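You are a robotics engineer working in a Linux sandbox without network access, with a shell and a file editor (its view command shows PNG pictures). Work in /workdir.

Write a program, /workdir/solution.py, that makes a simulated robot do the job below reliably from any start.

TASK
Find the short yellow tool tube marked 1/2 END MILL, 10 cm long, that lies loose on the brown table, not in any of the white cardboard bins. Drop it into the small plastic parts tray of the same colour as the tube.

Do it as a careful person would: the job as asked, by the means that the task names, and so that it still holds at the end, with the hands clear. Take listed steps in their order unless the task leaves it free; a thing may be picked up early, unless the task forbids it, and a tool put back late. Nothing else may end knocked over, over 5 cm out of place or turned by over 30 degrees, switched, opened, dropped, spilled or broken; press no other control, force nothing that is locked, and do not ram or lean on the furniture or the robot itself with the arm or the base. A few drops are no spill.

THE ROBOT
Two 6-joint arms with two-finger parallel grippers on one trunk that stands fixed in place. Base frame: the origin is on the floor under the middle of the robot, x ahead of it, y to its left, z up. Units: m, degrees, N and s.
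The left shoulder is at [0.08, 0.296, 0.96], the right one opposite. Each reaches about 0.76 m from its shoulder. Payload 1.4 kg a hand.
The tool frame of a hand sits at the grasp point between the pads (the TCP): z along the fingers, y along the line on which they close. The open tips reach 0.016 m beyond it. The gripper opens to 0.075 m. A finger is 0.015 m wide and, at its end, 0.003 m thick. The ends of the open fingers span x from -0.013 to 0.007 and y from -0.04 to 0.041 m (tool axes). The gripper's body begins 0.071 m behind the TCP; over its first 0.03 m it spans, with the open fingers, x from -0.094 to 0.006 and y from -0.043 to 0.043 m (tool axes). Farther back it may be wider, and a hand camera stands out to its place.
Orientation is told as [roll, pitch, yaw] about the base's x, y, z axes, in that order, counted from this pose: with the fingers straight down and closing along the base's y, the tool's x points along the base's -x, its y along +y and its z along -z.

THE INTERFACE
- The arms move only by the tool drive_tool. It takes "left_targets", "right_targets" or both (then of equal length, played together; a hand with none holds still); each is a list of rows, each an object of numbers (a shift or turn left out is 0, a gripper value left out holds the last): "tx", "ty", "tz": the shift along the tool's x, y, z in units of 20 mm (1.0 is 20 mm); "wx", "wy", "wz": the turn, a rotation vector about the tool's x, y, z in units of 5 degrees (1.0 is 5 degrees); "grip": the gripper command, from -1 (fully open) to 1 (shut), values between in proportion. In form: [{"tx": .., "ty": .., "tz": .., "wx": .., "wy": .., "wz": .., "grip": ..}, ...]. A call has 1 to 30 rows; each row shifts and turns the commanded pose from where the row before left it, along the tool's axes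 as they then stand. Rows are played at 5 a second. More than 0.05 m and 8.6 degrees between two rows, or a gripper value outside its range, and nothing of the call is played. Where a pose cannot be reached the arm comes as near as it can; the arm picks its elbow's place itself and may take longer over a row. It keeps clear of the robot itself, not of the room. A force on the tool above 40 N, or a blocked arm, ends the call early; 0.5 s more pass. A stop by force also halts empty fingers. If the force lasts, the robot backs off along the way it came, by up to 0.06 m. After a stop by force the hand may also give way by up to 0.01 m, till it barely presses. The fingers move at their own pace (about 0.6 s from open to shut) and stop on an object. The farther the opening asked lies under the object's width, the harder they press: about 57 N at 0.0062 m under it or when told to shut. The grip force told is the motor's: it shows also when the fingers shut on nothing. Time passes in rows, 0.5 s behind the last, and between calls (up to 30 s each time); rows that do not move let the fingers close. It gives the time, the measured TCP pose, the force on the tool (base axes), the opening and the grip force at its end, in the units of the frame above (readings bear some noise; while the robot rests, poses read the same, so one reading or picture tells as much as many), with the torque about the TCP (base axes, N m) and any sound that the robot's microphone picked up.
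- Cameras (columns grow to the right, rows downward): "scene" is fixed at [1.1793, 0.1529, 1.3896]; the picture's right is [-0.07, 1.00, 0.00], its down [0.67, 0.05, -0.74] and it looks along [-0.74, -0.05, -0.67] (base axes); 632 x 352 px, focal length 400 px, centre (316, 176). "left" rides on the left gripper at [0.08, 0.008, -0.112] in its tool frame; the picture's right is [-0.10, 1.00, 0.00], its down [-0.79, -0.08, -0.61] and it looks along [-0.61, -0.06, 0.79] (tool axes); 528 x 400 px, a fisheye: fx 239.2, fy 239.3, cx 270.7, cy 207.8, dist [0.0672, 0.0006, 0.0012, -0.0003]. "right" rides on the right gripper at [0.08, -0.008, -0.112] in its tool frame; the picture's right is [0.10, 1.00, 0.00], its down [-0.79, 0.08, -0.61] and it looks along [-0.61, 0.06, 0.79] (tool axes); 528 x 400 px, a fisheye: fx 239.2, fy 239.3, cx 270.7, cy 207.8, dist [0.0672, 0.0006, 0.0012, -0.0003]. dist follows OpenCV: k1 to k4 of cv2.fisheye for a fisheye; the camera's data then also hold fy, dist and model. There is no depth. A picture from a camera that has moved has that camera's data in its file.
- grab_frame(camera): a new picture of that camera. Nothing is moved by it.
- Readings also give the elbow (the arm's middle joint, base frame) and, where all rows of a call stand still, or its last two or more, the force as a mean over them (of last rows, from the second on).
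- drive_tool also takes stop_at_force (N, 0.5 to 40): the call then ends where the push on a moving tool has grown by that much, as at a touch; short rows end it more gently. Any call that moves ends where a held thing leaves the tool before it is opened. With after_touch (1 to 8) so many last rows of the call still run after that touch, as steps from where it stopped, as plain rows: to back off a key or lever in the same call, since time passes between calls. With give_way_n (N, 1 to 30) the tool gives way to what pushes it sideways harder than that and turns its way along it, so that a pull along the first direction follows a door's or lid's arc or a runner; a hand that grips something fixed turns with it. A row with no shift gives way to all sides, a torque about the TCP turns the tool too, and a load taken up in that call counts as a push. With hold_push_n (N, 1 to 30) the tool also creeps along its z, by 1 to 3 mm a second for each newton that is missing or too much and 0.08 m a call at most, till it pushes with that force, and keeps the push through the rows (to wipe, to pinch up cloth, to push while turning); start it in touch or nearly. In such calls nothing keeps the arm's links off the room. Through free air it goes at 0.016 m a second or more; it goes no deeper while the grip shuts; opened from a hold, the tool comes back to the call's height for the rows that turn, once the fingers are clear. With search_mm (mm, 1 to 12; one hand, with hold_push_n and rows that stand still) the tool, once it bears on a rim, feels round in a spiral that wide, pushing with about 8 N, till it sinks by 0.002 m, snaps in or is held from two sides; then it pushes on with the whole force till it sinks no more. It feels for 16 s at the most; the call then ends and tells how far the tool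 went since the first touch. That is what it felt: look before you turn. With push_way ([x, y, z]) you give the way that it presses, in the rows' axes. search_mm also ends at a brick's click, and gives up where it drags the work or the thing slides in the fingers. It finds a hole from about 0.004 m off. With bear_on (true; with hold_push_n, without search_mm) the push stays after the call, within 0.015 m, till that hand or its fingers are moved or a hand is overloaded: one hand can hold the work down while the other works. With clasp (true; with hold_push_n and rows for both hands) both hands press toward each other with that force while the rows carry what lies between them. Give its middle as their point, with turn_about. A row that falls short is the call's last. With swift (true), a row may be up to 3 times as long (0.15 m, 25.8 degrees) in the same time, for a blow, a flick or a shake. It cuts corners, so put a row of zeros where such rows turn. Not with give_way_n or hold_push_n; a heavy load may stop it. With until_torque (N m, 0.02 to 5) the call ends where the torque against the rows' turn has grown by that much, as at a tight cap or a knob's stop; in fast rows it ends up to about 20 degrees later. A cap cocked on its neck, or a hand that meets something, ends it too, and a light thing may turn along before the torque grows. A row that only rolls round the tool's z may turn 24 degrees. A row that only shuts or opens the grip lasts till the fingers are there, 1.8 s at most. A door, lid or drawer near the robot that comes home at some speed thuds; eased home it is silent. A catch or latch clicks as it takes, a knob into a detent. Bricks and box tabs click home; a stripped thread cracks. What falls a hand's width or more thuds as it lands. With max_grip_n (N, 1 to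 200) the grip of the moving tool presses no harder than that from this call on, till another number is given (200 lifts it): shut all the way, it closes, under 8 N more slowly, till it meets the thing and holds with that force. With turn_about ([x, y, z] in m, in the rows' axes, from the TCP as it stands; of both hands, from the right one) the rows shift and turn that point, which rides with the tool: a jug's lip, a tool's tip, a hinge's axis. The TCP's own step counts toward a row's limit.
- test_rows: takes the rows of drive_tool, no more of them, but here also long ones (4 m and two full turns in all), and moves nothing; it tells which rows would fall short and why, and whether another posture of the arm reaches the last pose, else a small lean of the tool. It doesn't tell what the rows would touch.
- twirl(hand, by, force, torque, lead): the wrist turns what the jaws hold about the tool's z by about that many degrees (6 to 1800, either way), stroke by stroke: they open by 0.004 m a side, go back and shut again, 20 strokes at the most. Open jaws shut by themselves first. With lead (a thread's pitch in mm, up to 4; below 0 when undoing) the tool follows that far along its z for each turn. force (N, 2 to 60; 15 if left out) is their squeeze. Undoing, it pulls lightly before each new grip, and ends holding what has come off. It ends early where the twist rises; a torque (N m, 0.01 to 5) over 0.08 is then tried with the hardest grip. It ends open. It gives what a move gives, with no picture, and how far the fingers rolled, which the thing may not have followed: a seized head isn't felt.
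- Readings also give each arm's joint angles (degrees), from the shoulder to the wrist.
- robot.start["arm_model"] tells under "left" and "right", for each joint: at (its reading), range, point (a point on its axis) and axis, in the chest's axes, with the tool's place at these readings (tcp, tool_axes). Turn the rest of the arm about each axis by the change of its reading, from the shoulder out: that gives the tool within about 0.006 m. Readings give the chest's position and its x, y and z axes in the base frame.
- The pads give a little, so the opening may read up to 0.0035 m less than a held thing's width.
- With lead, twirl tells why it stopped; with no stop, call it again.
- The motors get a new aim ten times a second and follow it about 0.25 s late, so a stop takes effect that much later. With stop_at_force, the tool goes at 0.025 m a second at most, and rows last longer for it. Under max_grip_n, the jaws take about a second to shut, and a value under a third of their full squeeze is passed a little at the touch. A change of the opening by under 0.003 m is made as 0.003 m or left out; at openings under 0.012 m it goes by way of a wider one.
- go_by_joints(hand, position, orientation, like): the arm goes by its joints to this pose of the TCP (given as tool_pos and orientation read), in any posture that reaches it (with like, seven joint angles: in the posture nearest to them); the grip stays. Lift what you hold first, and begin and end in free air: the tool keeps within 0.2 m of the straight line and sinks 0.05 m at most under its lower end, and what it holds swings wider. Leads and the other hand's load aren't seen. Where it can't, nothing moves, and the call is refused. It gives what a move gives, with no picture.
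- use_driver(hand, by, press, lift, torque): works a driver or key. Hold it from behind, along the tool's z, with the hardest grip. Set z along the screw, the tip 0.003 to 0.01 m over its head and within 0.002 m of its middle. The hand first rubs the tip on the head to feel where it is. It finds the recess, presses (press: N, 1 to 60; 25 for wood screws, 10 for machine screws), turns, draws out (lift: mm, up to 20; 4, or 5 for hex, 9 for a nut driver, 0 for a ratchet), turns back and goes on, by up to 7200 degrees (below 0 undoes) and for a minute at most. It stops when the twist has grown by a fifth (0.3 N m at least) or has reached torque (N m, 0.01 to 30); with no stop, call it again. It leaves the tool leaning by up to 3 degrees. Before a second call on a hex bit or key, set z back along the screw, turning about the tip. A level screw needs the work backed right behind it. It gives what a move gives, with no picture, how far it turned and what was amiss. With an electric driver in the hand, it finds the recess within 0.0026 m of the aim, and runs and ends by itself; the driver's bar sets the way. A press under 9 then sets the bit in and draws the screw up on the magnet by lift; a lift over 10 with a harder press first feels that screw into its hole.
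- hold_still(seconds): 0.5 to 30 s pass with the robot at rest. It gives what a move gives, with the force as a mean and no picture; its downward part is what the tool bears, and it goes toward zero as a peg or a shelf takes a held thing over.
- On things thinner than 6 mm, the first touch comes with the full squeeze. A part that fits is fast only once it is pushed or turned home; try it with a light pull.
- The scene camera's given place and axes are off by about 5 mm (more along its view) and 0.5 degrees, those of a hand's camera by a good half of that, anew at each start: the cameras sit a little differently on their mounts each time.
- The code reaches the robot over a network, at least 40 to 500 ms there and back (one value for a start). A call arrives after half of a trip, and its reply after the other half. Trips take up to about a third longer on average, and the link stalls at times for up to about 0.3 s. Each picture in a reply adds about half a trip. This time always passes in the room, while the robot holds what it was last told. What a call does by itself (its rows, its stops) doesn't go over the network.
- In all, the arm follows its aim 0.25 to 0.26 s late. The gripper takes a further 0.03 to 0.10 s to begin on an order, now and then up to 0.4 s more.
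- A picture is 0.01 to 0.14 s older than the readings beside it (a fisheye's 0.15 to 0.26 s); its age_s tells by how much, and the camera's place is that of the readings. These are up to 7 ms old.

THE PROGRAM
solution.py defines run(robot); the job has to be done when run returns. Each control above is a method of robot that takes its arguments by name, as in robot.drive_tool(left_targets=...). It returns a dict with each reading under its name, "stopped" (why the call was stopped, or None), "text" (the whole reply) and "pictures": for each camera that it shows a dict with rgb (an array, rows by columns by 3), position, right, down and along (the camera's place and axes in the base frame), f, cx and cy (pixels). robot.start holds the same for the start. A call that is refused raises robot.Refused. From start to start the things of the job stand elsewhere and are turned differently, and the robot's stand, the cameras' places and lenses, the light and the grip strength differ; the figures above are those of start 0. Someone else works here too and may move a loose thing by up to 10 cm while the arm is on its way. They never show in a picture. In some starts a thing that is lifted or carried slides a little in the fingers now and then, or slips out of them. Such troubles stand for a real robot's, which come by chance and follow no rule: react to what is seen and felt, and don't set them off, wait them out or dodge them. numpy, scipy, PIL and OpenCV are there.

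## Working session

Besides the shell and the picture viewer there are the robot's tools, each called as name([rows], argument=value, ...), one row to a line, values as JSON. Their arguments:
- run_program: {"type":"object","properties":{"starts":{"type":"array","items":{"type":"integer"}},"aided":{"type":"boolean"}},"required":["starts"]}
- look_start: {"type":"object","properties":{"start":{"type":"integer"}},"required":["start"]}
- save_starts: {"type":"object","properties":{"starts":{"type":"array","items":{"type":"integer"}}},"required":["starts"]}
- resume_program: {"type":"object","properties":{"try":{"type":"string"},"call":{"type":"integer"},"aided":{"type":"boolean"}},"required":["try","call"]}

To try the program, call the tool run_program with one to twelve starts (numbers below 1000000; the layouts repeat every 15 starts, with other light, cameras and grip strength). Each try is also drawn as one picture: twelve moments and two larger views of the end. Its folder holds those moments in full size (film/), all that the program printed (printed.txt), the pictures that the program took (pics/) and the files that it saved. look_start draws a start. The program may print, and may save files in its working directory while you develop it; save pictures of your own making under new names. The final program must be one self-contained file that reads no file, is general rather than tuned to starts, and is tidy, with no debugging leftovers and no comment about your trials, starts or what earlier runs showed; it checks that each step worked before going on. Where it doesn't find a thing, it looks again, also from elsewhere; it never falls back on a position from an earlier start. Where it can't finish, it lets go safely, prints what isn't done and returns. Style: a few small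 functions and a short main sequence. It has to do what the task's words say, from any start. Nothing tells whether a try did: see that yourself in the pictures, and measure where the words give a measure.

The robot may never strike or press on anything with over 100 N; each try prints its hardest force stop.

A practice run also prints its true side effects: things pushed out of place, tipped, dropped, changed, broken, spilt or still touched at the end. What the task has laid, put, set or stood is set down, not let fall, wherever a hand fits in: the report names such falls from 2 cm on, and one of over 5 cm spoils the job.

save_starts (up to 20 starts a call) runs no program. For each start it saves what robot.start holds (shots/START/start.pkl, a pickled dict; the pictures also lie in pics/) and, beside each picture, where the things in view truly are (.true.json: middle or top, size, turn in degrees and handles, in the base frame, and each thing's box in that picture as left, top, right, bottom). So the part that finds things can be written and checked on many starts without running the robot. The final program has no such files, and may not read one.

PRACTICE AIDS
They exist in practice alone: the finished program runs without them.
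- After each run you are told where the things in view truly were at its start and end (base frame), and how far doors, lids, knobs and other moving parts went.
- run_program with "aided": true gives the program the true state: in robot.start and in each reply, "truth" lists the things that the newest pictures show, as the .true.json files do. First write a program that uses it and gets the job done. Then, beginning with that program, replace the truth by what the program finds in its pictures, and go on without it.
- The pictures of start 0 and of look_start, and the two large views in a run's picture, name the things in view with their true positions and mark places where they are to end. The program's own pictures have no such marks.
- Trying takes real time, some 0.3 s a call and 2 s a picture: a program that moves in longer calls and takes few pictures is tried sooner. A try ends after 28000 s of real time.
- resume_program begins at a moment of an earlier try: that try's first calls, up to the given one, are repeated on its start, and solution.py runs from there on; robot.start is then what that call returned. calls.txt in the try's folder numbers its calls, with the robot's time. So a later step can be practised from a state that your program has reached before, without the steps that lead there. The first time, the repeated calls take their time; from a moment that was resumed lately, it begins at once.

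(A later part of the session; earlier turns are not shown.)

View /tmp/m0.png

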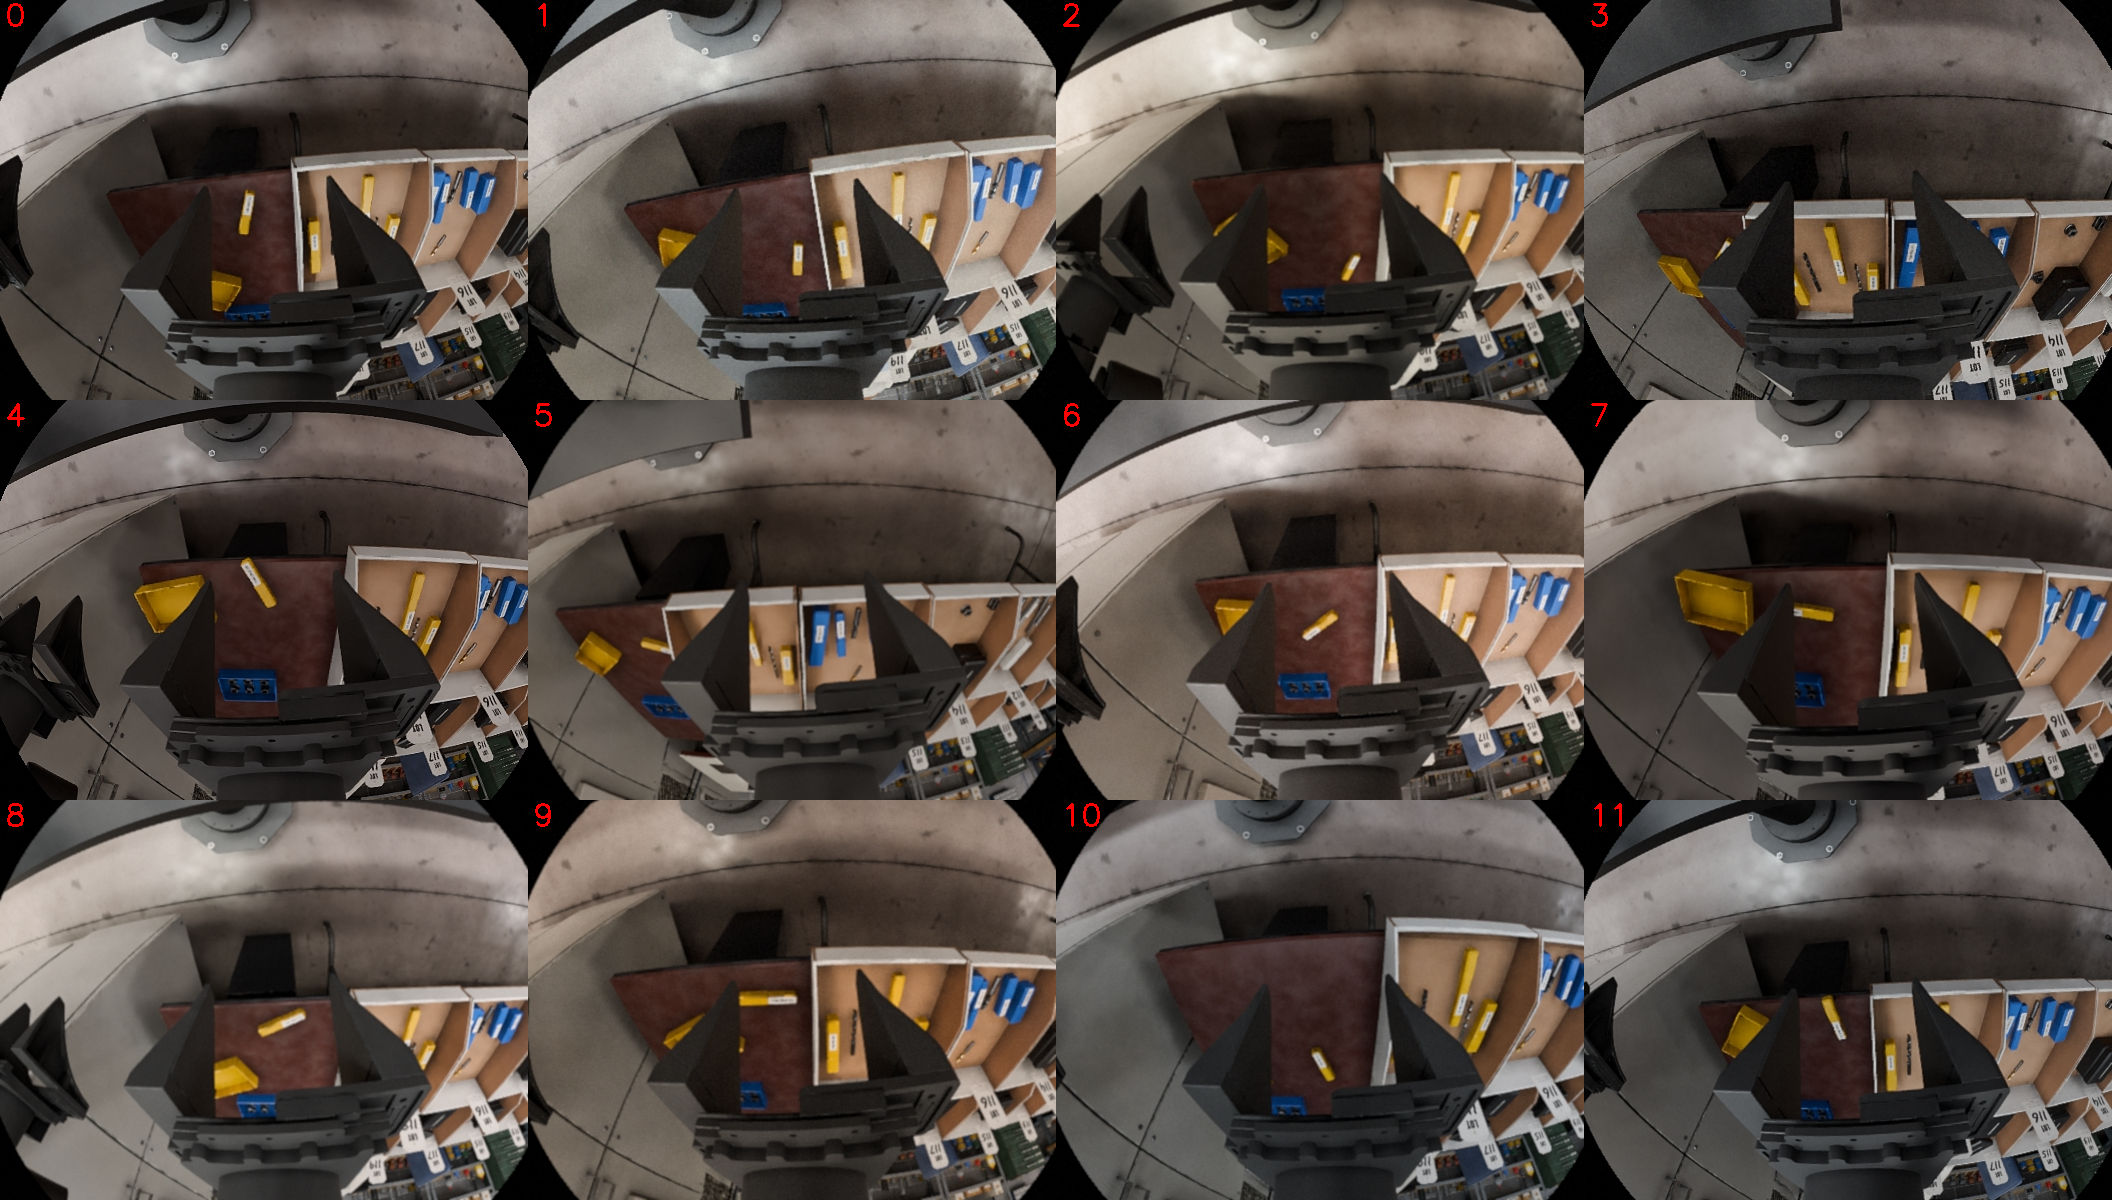

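```bash
cd /workdir; python3 -c "
import cv2, numpy as np, pickle
def g(i,c): return pickle.load(open(f'shots/{i}/start.pkl','rb'))['pictures'][c]['rgb']
def up(im,s): 
    im=(255*(im/255.)**0.55).astype(np.uint8)
    return cv2.resize(im,None,fx=s,fy=s,interpolation=cv2.INTER_CUBIC)
a=up(g(1,'scene')[0:200,250:530],3); b=up(g(17,'scene')[0:200,270:550],3)
c=up(g(18,'scene')[0:200,250:530],3); d=up(g(4,'scene')[0:200,240:520],3)
cv2.imwrite('/tmp/m0.png',np.vstack([np.hstack([a,b]),np.hstack([c,d])])[...,::-1])
ims=[g(i,'right') for i in [2,4,6,12]]
cv2.imwrite('/tmp/m1.png',up(np.vstack([np.hstack(ims[:2]),np.hstack(ims[2:])]),1.5)[...,::-1])
"; cat shots/19/pics/*.true.json | python3 -c "
import sys,re
print(sys.stdin.read()[:3000])"
```

```text
{"time_s": 0.0, "things": [{"name": "tool tube", "centre": [0.426, 0.128, 0.749], "size": [0.1, 0.019, 0.019], "yaw": 26.0, "tilt": 0, "foot_top_z": [0.74, 0.759], "box": [198, 151, 242, 207]}, {"name": "parts tray", "centre": [0.467, -0.04, 0.755], "size": [0.14, 0.1, 0.03], "yaw": 98.0, "tilt": 0, "foot_top_z": [0.74, 0.77], "box": [95, 170, 182, 235]}, {"name": "tool tube", "centre": [0.483, 0.427, 0.753], "size": [0.16, 0.019, 0.019], "yaw": -177.0, "tilt": 0, "foot_top_z": [0.743, 0.762], "box": [387, 164, 415, 233]}, {"name": "tool tube", "centre": [0.57, 0.32, 0.756], "size": [0.16, 0.025, 0.025], "yaw": 3.0, "tilt": 0, "foot_top_z": [0.743, 0.768], "box": [324, 210, 342, 278]}, {"name": "drill bit", "centre": [0.545, 0.363, 0.748], "size": [0.13, 0.01, 0.01], "yaw": -176.0, "tilt": 0, "foot_top_z": [0.743, 0.753]}, {"name": "lot bin", "centre": [0.541, 0.404, 0.838], "size": [0.243, 0.365, 0.196], "yaw": -90.0, "tilt": 0, "foot_top_z": [0.74, 0.936], "box": [304, 128, 479, 374]}, {"name": "drill bit", "centre": [0.57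, 0.463, 0.747], "size": [0.118, 0.008, 0.008], "yaw": -176.0, "tilt": 0, "foot_top_z": [0.743, 0.751], "box": [402, 219, 411, 239]}, {"name": "tool tube", "centre": [0.573, 0.496, 0.756], "size": [0.13, 0.025, 0.025], "yaw": 0.0, "tilt": 0, "foot_top_z": [0.743, 0.768], "box": [410, 216, 435, 256]}, {"name": "tool tube", "centre": [0.477, 0.565, 0.759], "size": [0.16, 0.032, 0.032], "yaw": -4.0, "tilt": 0, "foot_top_z": [0.743, 0.775], "box": [478, 166, 492, 199]}, {"name": "flange nut", "centre": [0.699, 0.12, 0.751], "size": [0.028, 0.024, 0.016], "yaw": -90.0, "tilt": 0, "foot_top_z": [0.743, 0.759], "box": [233, 285, 244, 291]}, {"name": "horizontal mill narrow cabinet door", "centre": [0.516, -0.239, 1.363], "handles": [[0.682, -0.194, 1.1]], "moves": "turns", "axis": [0.0, 0.0, 1.0], "pivot": [0.322, -0.23, 0.96], "now": 0.0, "shut_open": [0.0, 110.0], "box": [-23, 249, 127, 481]}]}{"time_s": 0.0, "things": [{"name": "tool tube", "centre": [0.426, 0.128, 0.749], "size": [0.1, 0.019, 0.019], "yaw": 26.0, "tilt": 0, "foot_top_z": [0.74, 0.759], "box": [400, 158, 414, 208]}, {"name": "parts tray", "centre": [0.467, -0.04, 0.755], "size": [0.14, 0.1, 0.03], "yaw": 98.0, "tilt": 0, "foot_top_z": [0.74, 0.77], "box": [274, 166, 360, 225]}, {"name": "tool tube", "centre": [0.483, 0.427, 0.753], "size": [0.16, 0.019, 0.019], "yaw": -177.0, "tilt": 0, "foot_top_z": [0.743, 0.762], "box": [477, 188, 516, 243]}, {"name": "tool tube", "centre": [0.57, 0.32, 0.756], "size": [0.16, 0.025, 0.025], "yaw": 3.0, "tilt": 0, "foot_top_z": [0.743, 0.768]}, {"name": "drill bit", "centre": [0.545, 0.363, 0.748], "size": [0.13, 0.01, 0.01], "yaw": -176.0, "tilt": 0, "foot_top_z": [0.743, 0.753]}, {"name": "lot bin", "centre": [0.541, 0.404, 0.838], "size": [0.243, 0.365, 0.196], "yaw": -90.0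, "tilt": 0, "foot_top_z": [0.74, 0.936], "box": [404, 155, 552, 351]}, {"name": "drill bit", "centre": [0.57, 0.463, 0.747], "size": [0.118, 0.008, 0.008]
```

View /tmp/m0.png

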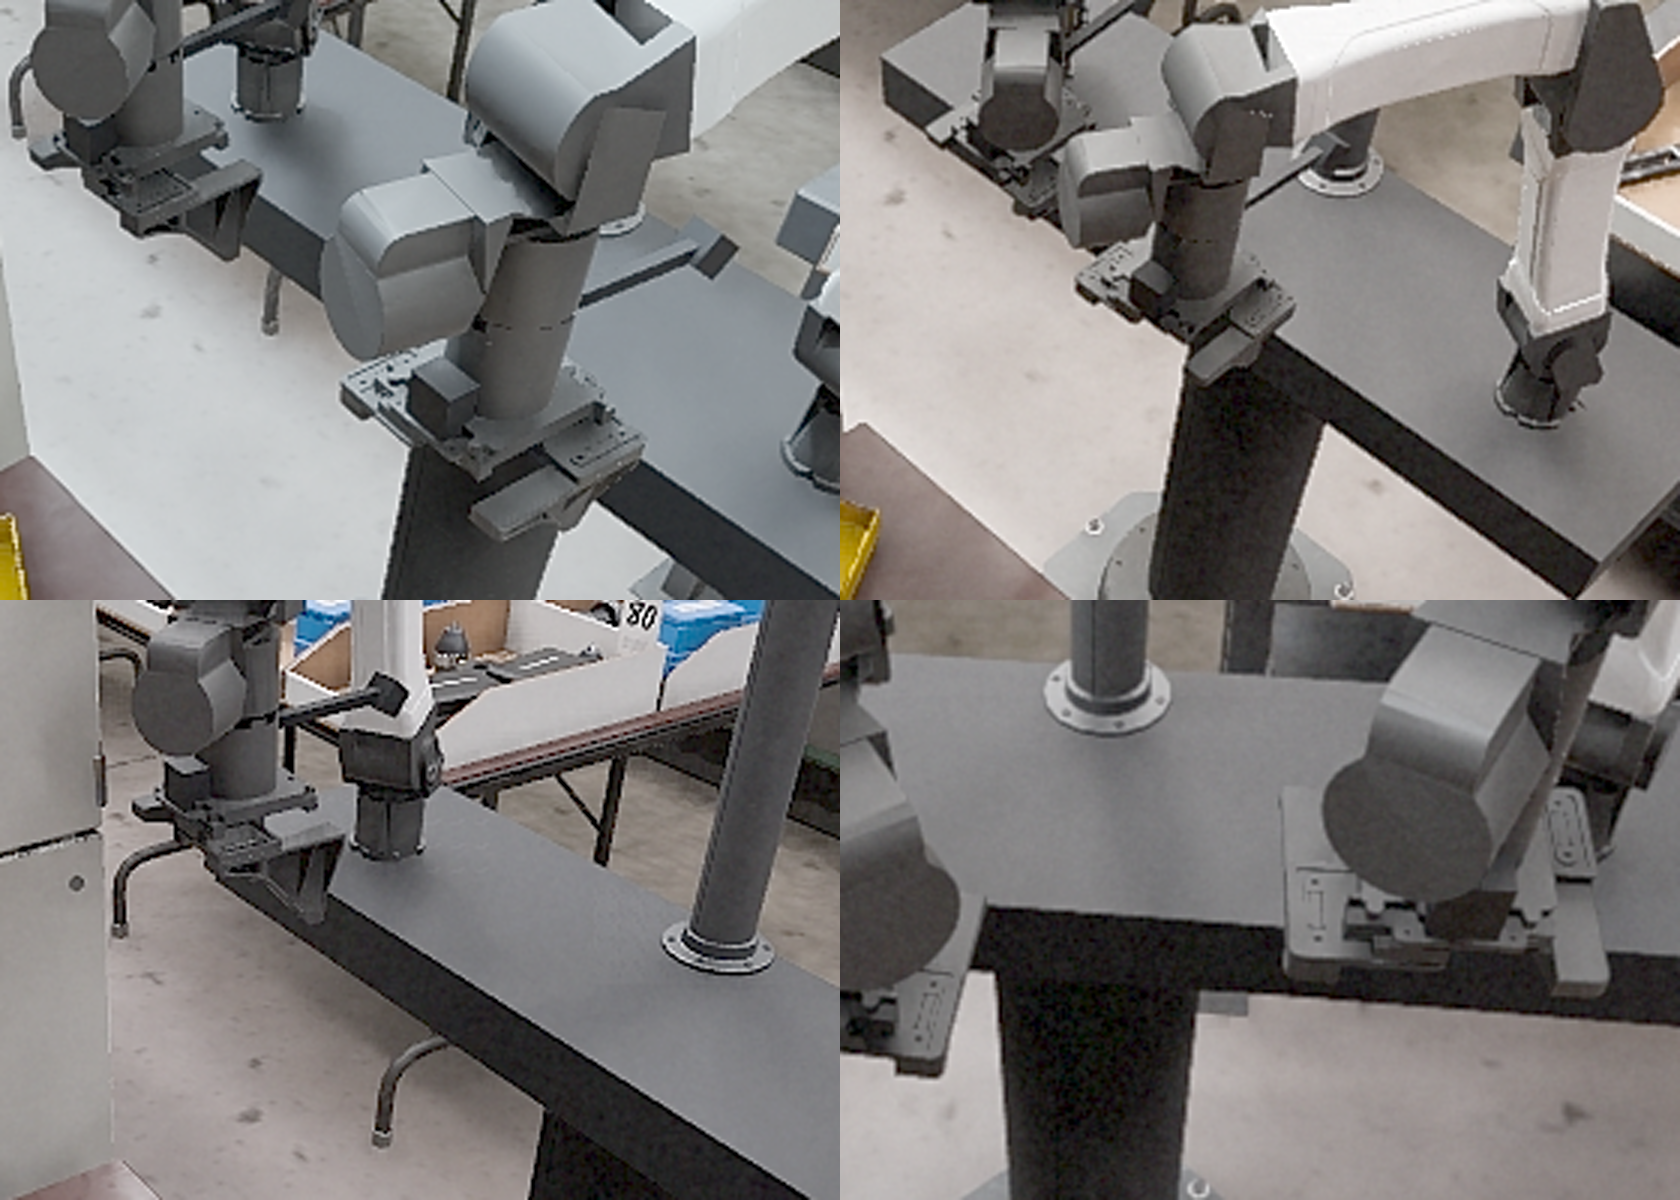

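View /tmp/m1.png

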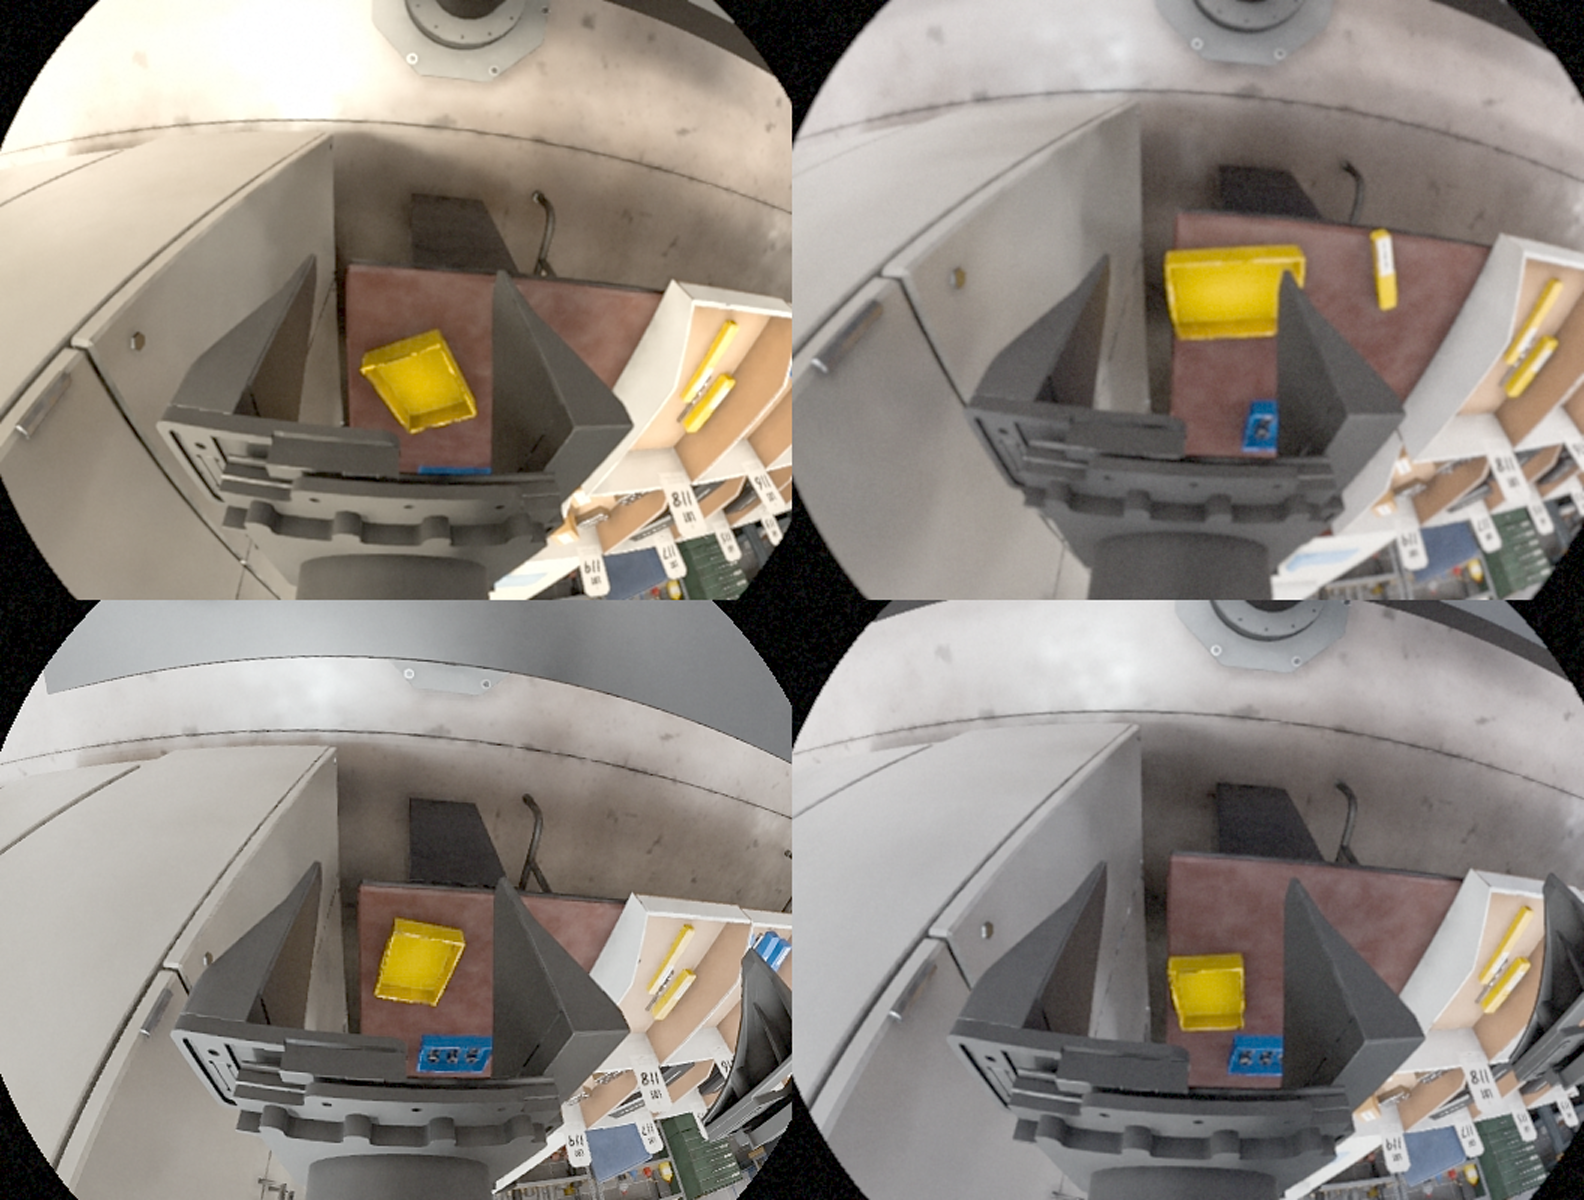

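```bash
mkdir -p /workdir/dev; cd /workdir; cat > dev/kin.py <<'E'
import numpy as np
from scipy.spatial.transform import Rotation as Rot
DOWN=np.diag([-1.,1.,-1.])
def rpy2R(rpy): return Rot.from_euler('xyz',rpy,degrees=True).as_matrix()@DOWN
def R2rpy(R): return Rot.from_matrix(R@DOWN).as_euler('xyz',degrees=True)
def fk(model,chest,q):
    R=np.eye(3);p=np.zeros(3);pts=[]
    for a,at,pt,ax in zip(q,model['at'],model['point'],model['axis']):
        pts.append(R@np.array(pt)+p+chest)
        ax=np.array(ax,float)
        if not ax.any(): continue
        r=Rot.from_rotvec(ax/np.linalg.norm(ax)*np.radians(a-at)).as_matrix()
        p=p+R@(np.array(pt)-r@np.array(pt));R=R@r
    return R@np.array(model['tcp'])+p+chest,R@np.array(model['tool_axes']).T,pts
E
python3 - <<'E'
import sys;sys.path.insert(0,'dev')
from kin import *
import pickle
np.set_printoptions(precision=4,suppress=True)
for i in range(0,20,3):
    s=pickle.load(open(f'shots/{i}/start.pkl','rb'))
    for h in ['left','right']:
        m=s['arm_model'][h]
        p,R,pts=fk(m,np.array(s['chest position']),[0,0,0,90,90,90,0])
        print(i,h,p,R2rpy(R),np.array(pts)[[0,1,3,4,5,6]].round(4).tolist())
E
```

```text
0 left [0.281  0.3001 1.0437] [-0.0026  0.0014 -0.0078] [[0.06, 0.3001, 0.9191], [0.08, 0.3001, 0.96], [0.08, 0.3001, 1.224], [0.325, 0.3, 1.284], [0.3645, 0.3001, 1.21], [0.325, 0.3001, 1.1747]]
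0 right [ 0.281  -0.2998  1.0437] [ 0.0037 -0.0006  0.0072] [[0.06, -0.2999, 0.9191], [0.08, -0.2998, 0.96], [0.08, -0.2998, 1.224], [0.325, -0.2999, 1.284], [0.3645, -0.2999, 1.2099], [0.3249, -0.2999, 1.1747]]
3 left [0.2809 0.3    1.0438] [ 0.0048 -0.0003 -0.0003] [[0.0599, 0.3, 0.9192], [0.0798, 0.3, 0.9601], [0.0799, 0.2999, 1.2242], [0.3249, 0.3, 1.2841], [0.3644, 0.3, 1.2101], [0.3249, 0.3, 1.1748]]
3 right [ 0.2809 -0.3     1.0438] [0.0036 0.0006 0.006 ] [[0.0599, -0.3, 0.9192], [0.0799, -0.3, 0.9601], [0.0799, -0.3, 1.2241], [0.3249, -0.2999, 1.2841], [0.3644, -0.3, 1.2101], [0.3249, -0.3, 1.1748]]
6 left [0.281  0.3    1.0437] [-0.0003  0.003   0.0056] [[0.06, 0.2999, 0.9191], [0.08, 0.2999, 0.96], [0.08, 0.2999, 1.224], [0.325, 0.2999, 1.284], [0.3645, 0.2999, 1.2099], [0.325, 0.2999, 1.1747]]
6 right [ 0.281  -0.3     1.0437] [ 0.0004  0.004  -0.0025] [[0.06, -0.3001, 0.9191], [0.08, -0.3, 0.96], [0.08, -0.3001, 1.224], [0.3251, -0.3001, 1.2839], [0.3645, -0.3001, 1.21], [0.3249, -0.3001, 1.1747]]
9 left [0.2811 0.3001 1.0437] [-0.0065  0.0012  0.0012] [[0.0601, 0.3001, 0.9191], [0.0801, 0.3001, 0.96], [0.0801, 0.3, 1.224], [0.3251, 0.3001, 1.2839], [0.3646, 0.3001, 1.21], [0.3251, 0.3, 1.1747]]
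9 right [ 0.281  -0.2999  1.0437] [ 0.0026 -0.0005  0.0069] [[0.0601, -0.2999, 0.9191], [0.0801, -0.2998, 0.96], [0.0801, -0.2998, 1.224], [0.3251, -0.2999, 1.2841], [0.3646, -0.2999, 1.21], [0.325, -0.2999, 1.1748]]
12 left [0.2809 0.3001 1.0436] [ 0.0021  0.0125 -0.0028] [[0.06, 0.3001, 0.919], [0.08, 0.3001, 0.9599], [0.0801, 0.3001, 1.2239], [0.325, 0.3, 1.2839], [0.3645, 0.3002, 1.2099], [0.325, 0.3001, 1.1745]]
12 right [ 0.281  -0.2999  1.0436] [-0.0022  0.0004  0.0026] [[0.06, -0.2999, 0.919], [0.08, -0.2999, 0.9599], [0.08, -0.2999, 1.2239], [0.325, -0.2999, 1.2839], [0.3645, -0.2999, 1.2099], [0.325, -0.2999, 1.1746]]
15 left [0.281  0.3002 1.0436] [-0.0025  0.0003  0.0033] [[0.06, 0.3002, 0.9191], [0.08, 0.3002, 0.96], [0.08, 0.3002, 1.224], [0.325, 0.3002, 1.284], [0.3645, 0.3002, 1.2099], [0.325, 0.3002, 1.1747]]
15 right [ 0.281  -0.2999  1.0437] [-0.0049  0.0039  0.0025] [[0.06, -0.2998, 0.9191], [0.08, -0.2998, 0.96], [0.08, -0.2998, 1.224], [0.325, -0.2998, 1.284], [0.3645, -0.2997, 1.21], [0.325, -0.2998, 1.1747]]
18 left [0.2809 0.2997 1.0437] [ 0.0006  0.0071 -0.001 ] [[0.06, 0.2998, 0.9191], [0.08, 0.2998, 0.96], [0.08, 0.2998, 1.224], [0.3251, 0.2997, 1.284], [0.3645, 0.2998, 1.21], [0.325, 0.2998, 1.1747]]
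18 right [ 0.281  -0.3002  1.0437] [ 0.0044 -0.0048  0.0028] [[0.06, -0.3002, 0.9191], [0.08, -0.3002, 0.96], [0.08, -0.3002, 1.2241], [0.325, -0.3002, 1.284], [0.3645, -0.3002, 1.21], [0.325, -0.3002, 1.1748]]
```

```bash
cd /workdir; cat > solution.py <<'E'
import pickle, numpy as np
LOG=[]
def show(tag,r):
    print(tag,r['clock'],r['left_tool_pos'],r['left_orientation'],r['left_force'],r['left_grip_width'],r['left_joint angles'],r['stopped'],list(r.get('pictures',{})))
    LOG.append((tag,r))
def run(robot):
    show('start',robot.start)
    r=robot.drive_tool(left_targets=[{}]*2); show('zero',r); print(r['text'])
    r=robot.go_by_joints(hand='left',position=[0.5,0.1,0.95],orientation=[0,-20,0]); show('go',r); print(r['text'])
    for i in range(3):
        r=robot.drive_tool(left_targets=[{}]*2); show('zero',r)
    for i in range(3):
        r=robot.drive_tool(left_targets=[{'tz':0.25}]); show('tz5mm',r)
    for i in range(3):
        r=robot.drive_tool(left_targets=[{'ty':0.25}]); show('ty5mm',r)
    r=robot.grab_frame(camera='left'); print(r['text']); print(r.keys())
    print(robot.test_rows(left_targets=[{'tz':10}]))
    for grip in (-1,0.3):
        robot.drive_tool(left_targets=[{'grip':grip}])
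        for pos,ori in [([0.55,0.2,1.05],[0,-60,0]),([0.55,0.25,1.1],[60,0,70]),([0.5,0.2,1.1],[-60,0,-100]),([0.45,0.1,0.95],[0,0,-100]),([0.45,0.1,0.95],[0,0,20]),([0.5,0.3,1.2],[0,-110,20])]:
            try:
                r=robot.go_by_joints(hand='left',position=pos,orientation=ori); show(f'go {pos} {ori}',r)
            except robot.Refused as e:
                print('refused',pos,ori,e); continue
            LOG.append(('scene',robot.grab_frame(camera='scene')))
            LOG.append(('right',robot.grab_frame(camera='right')))
    pickle.dump(LOG,open('log.pkl','wb'))
E
```

```text
(no output)
```

run_program(starts=[1], aided=true)

```text
start 1: the program ran to its end; ended at 35 s after 39 calls; force stops 0; side effects: none; picture: runs/002_start1/film.png
truly, at the start (base frame, m): tool tube middle [0.628, 0.175, 0.749], turned -12.0 degrees; parts tray middle [0.574, -0.045, 0.755], turned -116.0 degrees; tool tube middle [0.533, 0.377, 0.753], turned -177.0 degrees; drill bit middle [0.596, 0.312, 0.748], turned -176.0 degrees; tool tube middle [0.62, 0.27, 0.756], turned 3.0 degrees; lot bin middle [0.591, 0.353, 0.838], turned -90.0 degrees; tool tube middle [0.527, 0.515, 0.759], turned -4.0 degrees; drill bit middle [0.62, 0.413, 0.747], turned -176.0 degrees; tool tube middle [0.623, 0.446, 0.756], turned 0.0 degrees; tool tube middle [0.531, 0.563, 0.753], turned 7.0 degrees
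truly, at the end (base frame, m): tool tube middle [0.628, 0.175, 0.749], turned -12.0 degrees; parts tray middle [0.574, -0.045, 0.755], turned -116.0 degrees
51], 'size': [0.028, 0.024, 0.016], 'yaw': -90.0, 'tilt': 0, 'foot_top_z': [0.743, 0.759]}, {'name': 'tool tube', 'centre': [0.623, 0.446, 0.756], 'size': [0.13, 0.025, 0.025], 'yaw': 0.0, 'tilt': 0, 'foot_top_z': [0.743, 0.768]}, {'name': 'flange nut', 'centre': [0.846, 0.03, 0.751], 'size': [0.028, 0.024, 0.016], 'yaw': -70.0, 'tilt': 0, 'foot_top_z': [0.743, 0.759]}, {'name': 'flange nut', 'centre': [0.846, -0.01, 0.751], 'size': [0.028, 0.024, 0.016], 'yaw': -50.0, 'tilt': 0, 'foot_top_z': [0.743, 0.759]}, {'name': 'parts tray', 'centre': [0.866, 0.03, 0.755], 'size': [0.14, 0.1, 0.03], 'yaw': -90.0, 'tilt': 0, 'foot_top_z': [0.74, 0.77]}, {'name': 'flange nut', 'centre': [0.886, 0.07, 0.751], 'size': [0.028, 0.024, 0.016], 'yaw': -30.0, 'tilt': 0, 'foot_top_z': [0.743, 0.759]}, {'name': 'flange nut', 'centre': [0.886, 0.03, 0.751], 'size': [0.028, 0.024, 0.016], 'yaw': -10.0, 'tilt': 0, 'foot_top_z': [0.743, 0.759]}, {'name': 'flange nut', 'centre': [0.886, -0.01, 0.751], 'size': [0.028, 0.024, 0.016], 'yaw': 10.0, 'tilt': 0, 'foot_top_z': [0.743, 0.759]}], 'pictures': {}}
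go [0.55, 0.2, 1.05] [0, -60, 0] 16.4 [0.5512, 0.1975, 1.0488] [-0.8, -59.9, 0.5] [5.1, -1.2, 2.5] 0.0749 [15.3, 10.4, 0.0, 96.0, 14.6, 102.8, 8.1] None []
refused [0.55, 0.25, 1.1] [60, 0, 70] it found no way there; nothing moved
refused [0.5, 0.2, 1.1] [-60, 0, -100] it found no way there; nothing moved
go [0.45, 0.1, 0.95] [0, 0, -100] 19.6 [0.4502, 0.1022, 0.9541] [0.7, 0.2, -99.5] [-2.2, 1.8, -1.0] 0.0749 [32.4, 43.4, 0.0, 50.7, 85.3, 90.5, -67.1] None []
refused [0.45, 0.1, 0.95] [0, 0, 20] it found no way there; nothing moved
go [0.5, 0.3, 1.2] [0, -110, 20] 22.9 [0.5033, 0.298, 1.199] [178.2, -70.2, -158.7] [4.1, -1.3, 2.2] 0.0749 [11.9, -9.6, 0.0, 128.3, -51.5, 119.3, -12.3] None []
go [0.55, 0.2, 1.05] [0, -60, 0] 26.8 [0.5486, 0.2032, 1.0514] [1.3, -60.4, -0.6] [-1.5, 2.1, -0.5] 0.0262 [15.2, 9.4, 0.0, 96.9, 14.2, 103.8, 7.3] None []
refused [0.55, 0.25, 1.1] [60, 0, 70] it found no way there; nothing moved
refused [0.5, 0.2, 1.1] [-60, 0, -100] it found no way there; nothing moved
go [0.45, 0.1, 0.95] [0, 0, -100] 30.2 [0.4499, 0.1017, 0.9542] [0.9, 0.0, -99.7] [-6.2, 3.4, -1.9] 0.0262 [32.4, 42.9, 0.0, 51.5, 84.7, 90.4, -67.2] None []
refused [0.45, 0.1, 0.95] [0, 0, 20] it found no way there; nothing moved
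go [0.5, 0.3, 1.2] [0, -110, 20] 33.6 [0.5031, 0.2975, 1.2003] [178.7, -70.0, -159.1] [2.9, -0.9, -0.2] 0.0262 [12.1, -9.5, 0.0, 128.1, -51.7, 119.6, -12.3] None []
```

```bash
cd /workdir; ls runs/002_start1 runs/002_start1/pics; cut -c1-420 runs/002_start1/printed.txt | grep -v "^left_\|^right_\|^chest" | head -50; cat runs/002_start1/calls.txt | head -20 | cut -c1-200
```

```text
runs/002_start1:
calls.txt
film
film.png
log.pkl
pics
printed.txt
solution.py

runs/002_start1/pics:
000_left.json
000_left.png
000_right.json
000_right.png
000_scene.json
000_scene.png
014_left.json
014_left.png
019_scene.json
019_scene.png
020_right.json
020_right.png
024_scene.json
024_scene.png
025_right.json
025_right.png
028_scene.json
028_scene.png
029_right.json
029_right.png
032_scene.json
032_scene.png
033_right.json
033_right.png
037_scene.json
037_scene.png
038_right.json
038_right.png
041_scene.json
041_scene.png
042_right.json
042_right.png
start 0.0 [0.326, 0.2242, 0.961] [0.5, -0.2, -0.1] [0.4, 0.6, 0.5] 0.0749 [14.0, 10.3, 0.0, 97.6, 72.0, 90.5, 13.9] None ['scene', 'right', 'left']
zero 1.1 [0.326, 0.2245, 0.961] [0.5, -0.2, 0.0] [0.8, -0.1, 0.4] 0.0749 [13.9, 10.3, 0.0, 97.6, 72.0, 90.5, 13.9] None []
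clock: 1.1
left joints allow a turn about the tool's z of: [140.0, -110.0]
go 2.6 [0.4989, 0.1003, 0.9535] [-0.4, -20.1, -0.3] [-10.4, 5.1, -3.6] 0.0749 [25.1, 41.4, 0.0, 53.9, 66.2, 97.9, 23.4] None []
clock: 2.6
zero 3.9 [0.4988, 0.1002, 0.9536] [-0.4, -20.1, -0.4] [-6.4, 3.9, -2.0] 0.0749 [25.1, 41.3, 0.0, 54.0, 66.2, 97.9, 23.4] None []
zero 5.1 [0.4988, 0.1002, 0.9536] [-0.4, -20.1, -0.4] [-7.1, 3.5, -1.4] 0.0749 [25.1, 41.3, 0.0, 54.0, 66.2, 97.9, 23.4] None []
zero 6.5 [0.4988, 0.1002, 0.9536] [-0.4, -20.1, -0.4] [-6.7, 4.4, -2.5] 0.0749 [25.1, 41.3, 0.0, 54.0, 66.2, 97.9, 23.4] None []
tz5mm 7.6 [0.5011, 0.1004, 0.9518] [-0.5, -20.2, -0.2] [-4.6, 2.2, -0.1] 0.0749 [25.0, 41.6, 0.0, 54.0, 65.7, 97.9, 23.4] None []
tz5mm 8.7 [0.5026, 0.0992, 0.9473] [-0.5, -20.3, -0.3] [3.3, -1.6, 3.0] 0.0749 [25.1, 41.9, 0.0, 54.5, 64.8, 97.9, 23.4] None []
tz5mm 9.7 [0.5042, 0.0987, 0.943] [-0.6, -20.4, -0.2] [0.1, -1.0, 3.3] 0.0749 [25.0, 42.2, 0.0, 55.0, 63.9, 97.9, 23.4] None []
ty5mm 10.8 [0.5043, 0.1027, 0.9395] [-0.3, -20.0, 0.0] [5.7, -3.2, 2.7] 0.0749 [24.6, 42.1, 0.0, 55.9, 63.5, 97.9, 23.2] None []
ty5mm 11.9 [0.5035, 0.1087, 0.9321] [0.1, -19.2, 0.0] [6.6, -3.0, 2.2] 0.0749 [24.0, 42.1, 0.0, 57.5, 62.8, 97.8, 22.8] None []
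ty5mm 13.0 [0.5042, 0.1136, 0.9306] [0.4, -19.1, 0.0] [6.1, -3.2, 1.2] 0.0749 [23.5, 41.9, 0.0, 58.2, 62.5, 97.8, 22.3] None []
taken
dict_keys(['stopped', 'text', 'taken', 'truth', 'pictures'])
{'stopped': None, 'text': 'every row is in reach', 'every row is in reach': '', 'truth': [{'name': 'tool tube', 'centre': [0.628, 0.175, 0.749], 'size': [0.1, 0.019, 0.019], 'yaw': -12.0, 'tilt': 0, 'foot_top_z': [0.74, 0.759]}, {'name': 'parts tray', 'centre': [0.574, -0.045, 0.755], 'size': [0.14, 0.1, 0.03], 'yaw': -116.0, 'tilt': 0, 'foot_top_z': [0.74, 0.77]}, {'name': 'tool tube', 'centre': [0.62, 0.27, 0.756],
go [0.55, 0.2, 1.05] [0, -60, 0] 16.4 [0.5512, 0.1975, 1.0488] [-0.8, -59.9, 0.5] [5.1, -1.2, 2.5] 0.0749 [15.3, 10.4, 0.0, 96.0, 14.6, 102.8, 8.1] None []
refused [0.55, 0.25, 1.1] [60, 0, 70] it found no way there; nothing moved
refused [0.5, 0.2, 1.1] [-60, 0, -100] it found no way there; nothing moved
go [0.45, 0.1, 0.95] [0, 0, -100] 19.6 [0.4502, 0.1022, 0.9541] [0.7, 0.2, -99.5] [-2.2, 1.8, -1.0] 0.0749 [32.4, 43.4, 0.0, 50.7, 85.3, 90.5, -67.1] None []
refused [0.45, 0.1, 0.95] [0, 0, 20] it found no way there; nothing moved
go [0.5, 0.3, 1.2] [0, -110, 20] 22.9 [0.5033, 0.298, 1.199] [178.2, -70.2, -158.7] [4.1, -1.3, 2.2] 0.0749 [11.9, -9.6, 0.0, 128.3, -51.5, 119.3, -12.3] None []
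go [0.55, 0.2, 1.05] [0, -60, 0] 26.8 [0.5486, 0.2032, 1.0514] [1.3, -60.4, -0.6] [-1.5, 2.1, -0.5] 0.0262 [15.2, 9.4, 0.0, 96.9, 14.2, 103.8, 7.3] None []
refused [0.55, 0.25, 1.1] [60, 0, 70] it found no way there; nothing moved
refused [0.5, 0.2, 1.1] [-60, 0, -100] it found no way there; nothing moved
go [0.45, 0.1, 0.95] [0, 0, -100] 30.2 [0.4499, 0.1017, 0.9542] [0.9, 0.0, -99.7] [-6.2, 3.4, -1.9] 0.0262 [32.4, 42.9, 0.0, 51.5, 84.7, 90.4, -67.2] None []
refused [0.45, 0.1, 0.95] [0, 0, 20] it found no way there; nothing moved
go [0.5, 0.3, 1.2] [0, -110, 20] 33.6 [0.5031, 0.2975, 1.2003] [178.7, -70.0, -159.1] [2.9, -0.9, -0.2] 0.0262 [12.1, -9.5, 0.0, 128.1, -51.7, 119.6, -12.3] None []
1 1.1 s drive_tool
2 2.6 s go_by_joints
3 3.9 s drive_tool
4 5.1 s drive_tool
5 6.5 s drive_tool
6 7.6 s drive_tool
7 8.7 s drive_tool
8 9.7 s drive_tool
9 10.8 s drive_tool
10 11.9 s drive_tool
11 13.0 s drive_tool
12 13.3 s grab_frame
13 13.9 s test_rows
14 14.9 s drive_tool
15 16.4 s go_by_joints
16 16.7 s grab_frame
17 17.2 s grab_frame
18 19.6 s go_by_joints
19 20.0 s grab_frame
20 20.5 s grab_frame
```

View /workdir/runs/002_start1/film.png

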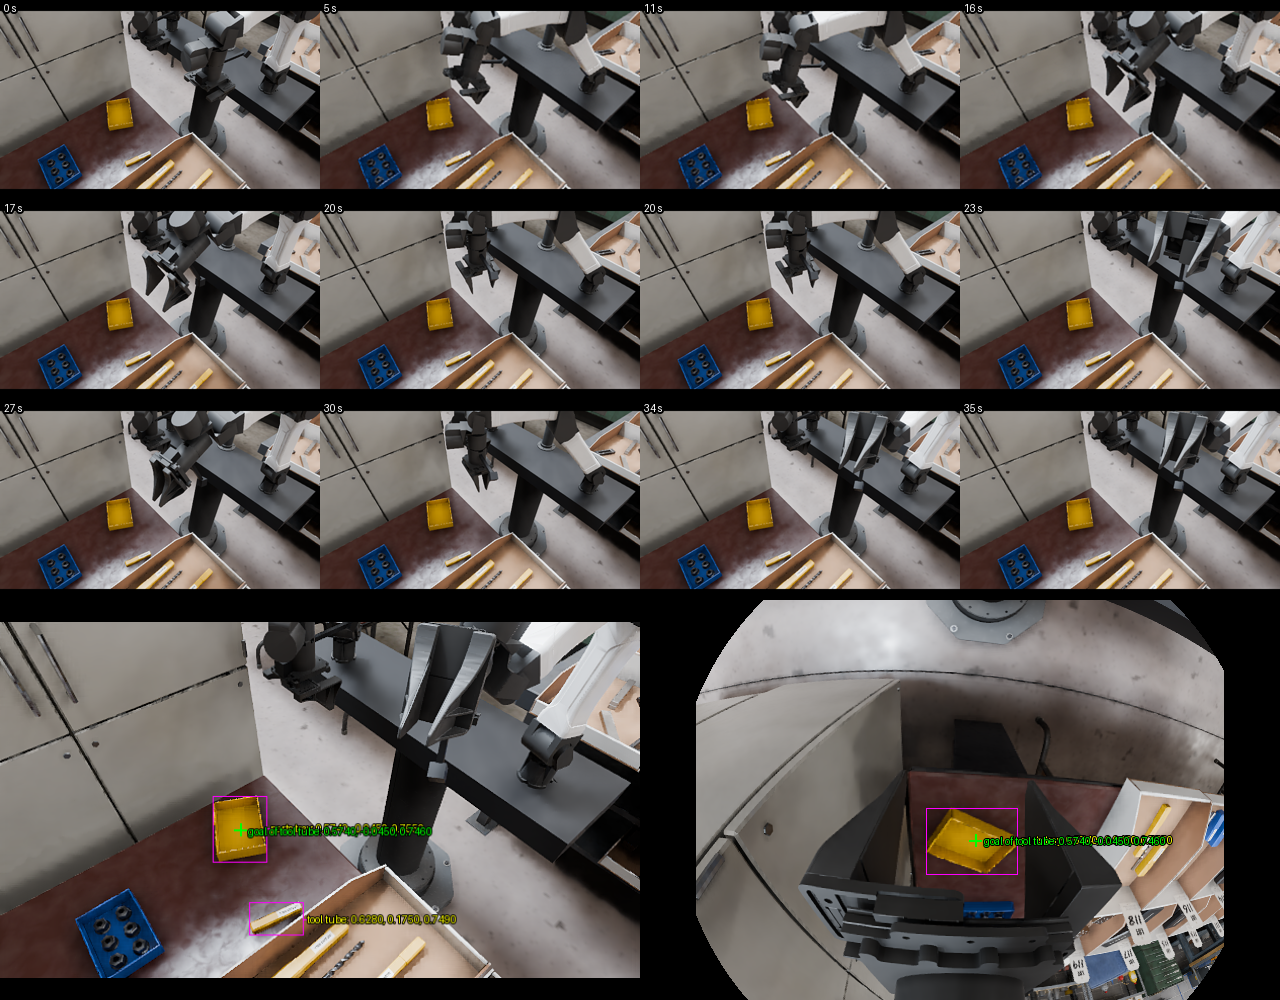

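```bash
cd /workdir; cat > dev/cam.py <<'E'
import numpy as np, cv2
def project(cam,P):
    d=np.asarray(P,float)-cam['position']
    x,y,z=d@cam['right'],d@cam['down'],d@cam['along']
    if 'dist' in cam:
        r=np.hypot(x,y)+1e-12; t=np.arctan2(r,z); k=cam['dist']
        s=t*(1+k[0]*t**2+k[1]*t**4+k[2]*t**6+k[3]*t**8)/r
        return np.stack([cam['cx']+cam['f']*x*s,cam['cy']+cam['fy']*y*s],-1)
    return np.stack([cam['cx']+cam['f']*x/z,cam['cy']+cam['f']*y/z],-1)
def rays(cam,uv):
    uv=np.asarray(uv,float)
    x=(uv[...,0]-cam['cx'])/cam['f'];y=(uv[...,1]-cam['cy'])/cam.get('fy',cam['f']);z=np.ones_like(x)
    if 'dist' in cam:
        r=np.hypot(x,y)+1e-12;t=r.copy();k=cam['dist']
        for _ in range(8): t=r/(1+k[0]*t**2+k[1]*t**4+k[2]*t**6+k[3]*t**8)
        x,y,z=x*np.sin(t)/r,y*np.sin(t)/r,np.cos(t)
    d=x[...,None]*cam['right']+y[...,None]*cam['down']+z[...,None]*cam['along']
    return d/np.linalg.norm(d,axis=-1,keepdims=True)
def boxedges(lo,hi):
    c=np.array([[(lo,hi)[(i>>k)&1][k] for k in range(3)] for i in range(8)],float)
    return [(c[i],c[i|1<<k]) for i in range(8) for k in range(3) if not i>>k&1]
def draw(im,cam,edges,S,col,R=np.eye(3),p=np.zeros(3),off=(0,0)):
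    for a,b in edges:
        P=np.linspace(a,b,8)@R.T+p
        uv=(project(cam,P)+0.5-off)*S-0.5
        cv2.polylines(im,[np.round(uv*8).astype(np.int32)],False,col,1,cv2.LINE_AA,3)
E
cat > /tmp/ov.py <<'E'
import sys;sys.path.insert(0,'dev')
from kin import *;from cam import *
import pickle
L=pickle.load(open('runs/002_start1/log.pkl','rb'))
out=[]
for tag,r in L:
    if tag.startswith('go ['): last=r
    if tag=='scene':
        cam=r['pictures']['scene'];p=np.array(last['left_tool_pos']);R=rpy2R(last['left_orientation']);w=last['left_grip_width']/2
        c=project(cam,p+R@[0,0,-0.07]).astype(int);o=np.clip(c-[80,80],0,[632-160,352-160])
        im=(255*(cam['rgb'][o[1]:o[1]+160,o[0]:o[0]+160]/255.)**.55).astype(np.uint8);S=4
        im=cv2.resize(im,None,fx=S,fy=S,interpolation=cv2.INTER_CUBIC)
        draw(im,cam,boxedges([-.094,-.043,-.101],[.006,.043,-.071]),S,(255,0,0),R,p,o)
        draw(im,cam,boxedges([-.094,-w-.035,-.075],[.006,w+.035,-.06]),S,(255,255,0),R,p,o)
        draw(im,cam,boxedges([.065,-.007,-.127],[.095,.023,-.097]),S,(0,255,0),R,p,o)
        for s in(1,-1): draw(im,cam,boxedges([-.013,s*w,0],[.007,s*(w+.003),.016]),S,(0,255,255),R,p,o)
        out.append(im)
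cv2.imwrite('/tmp/m0.png',np.vstack([np.hstack(out[:3]),np.hstack(out[3:])])[...,::-1])
E
python3 /tmp/ov.py
```

```text
(no output)
```

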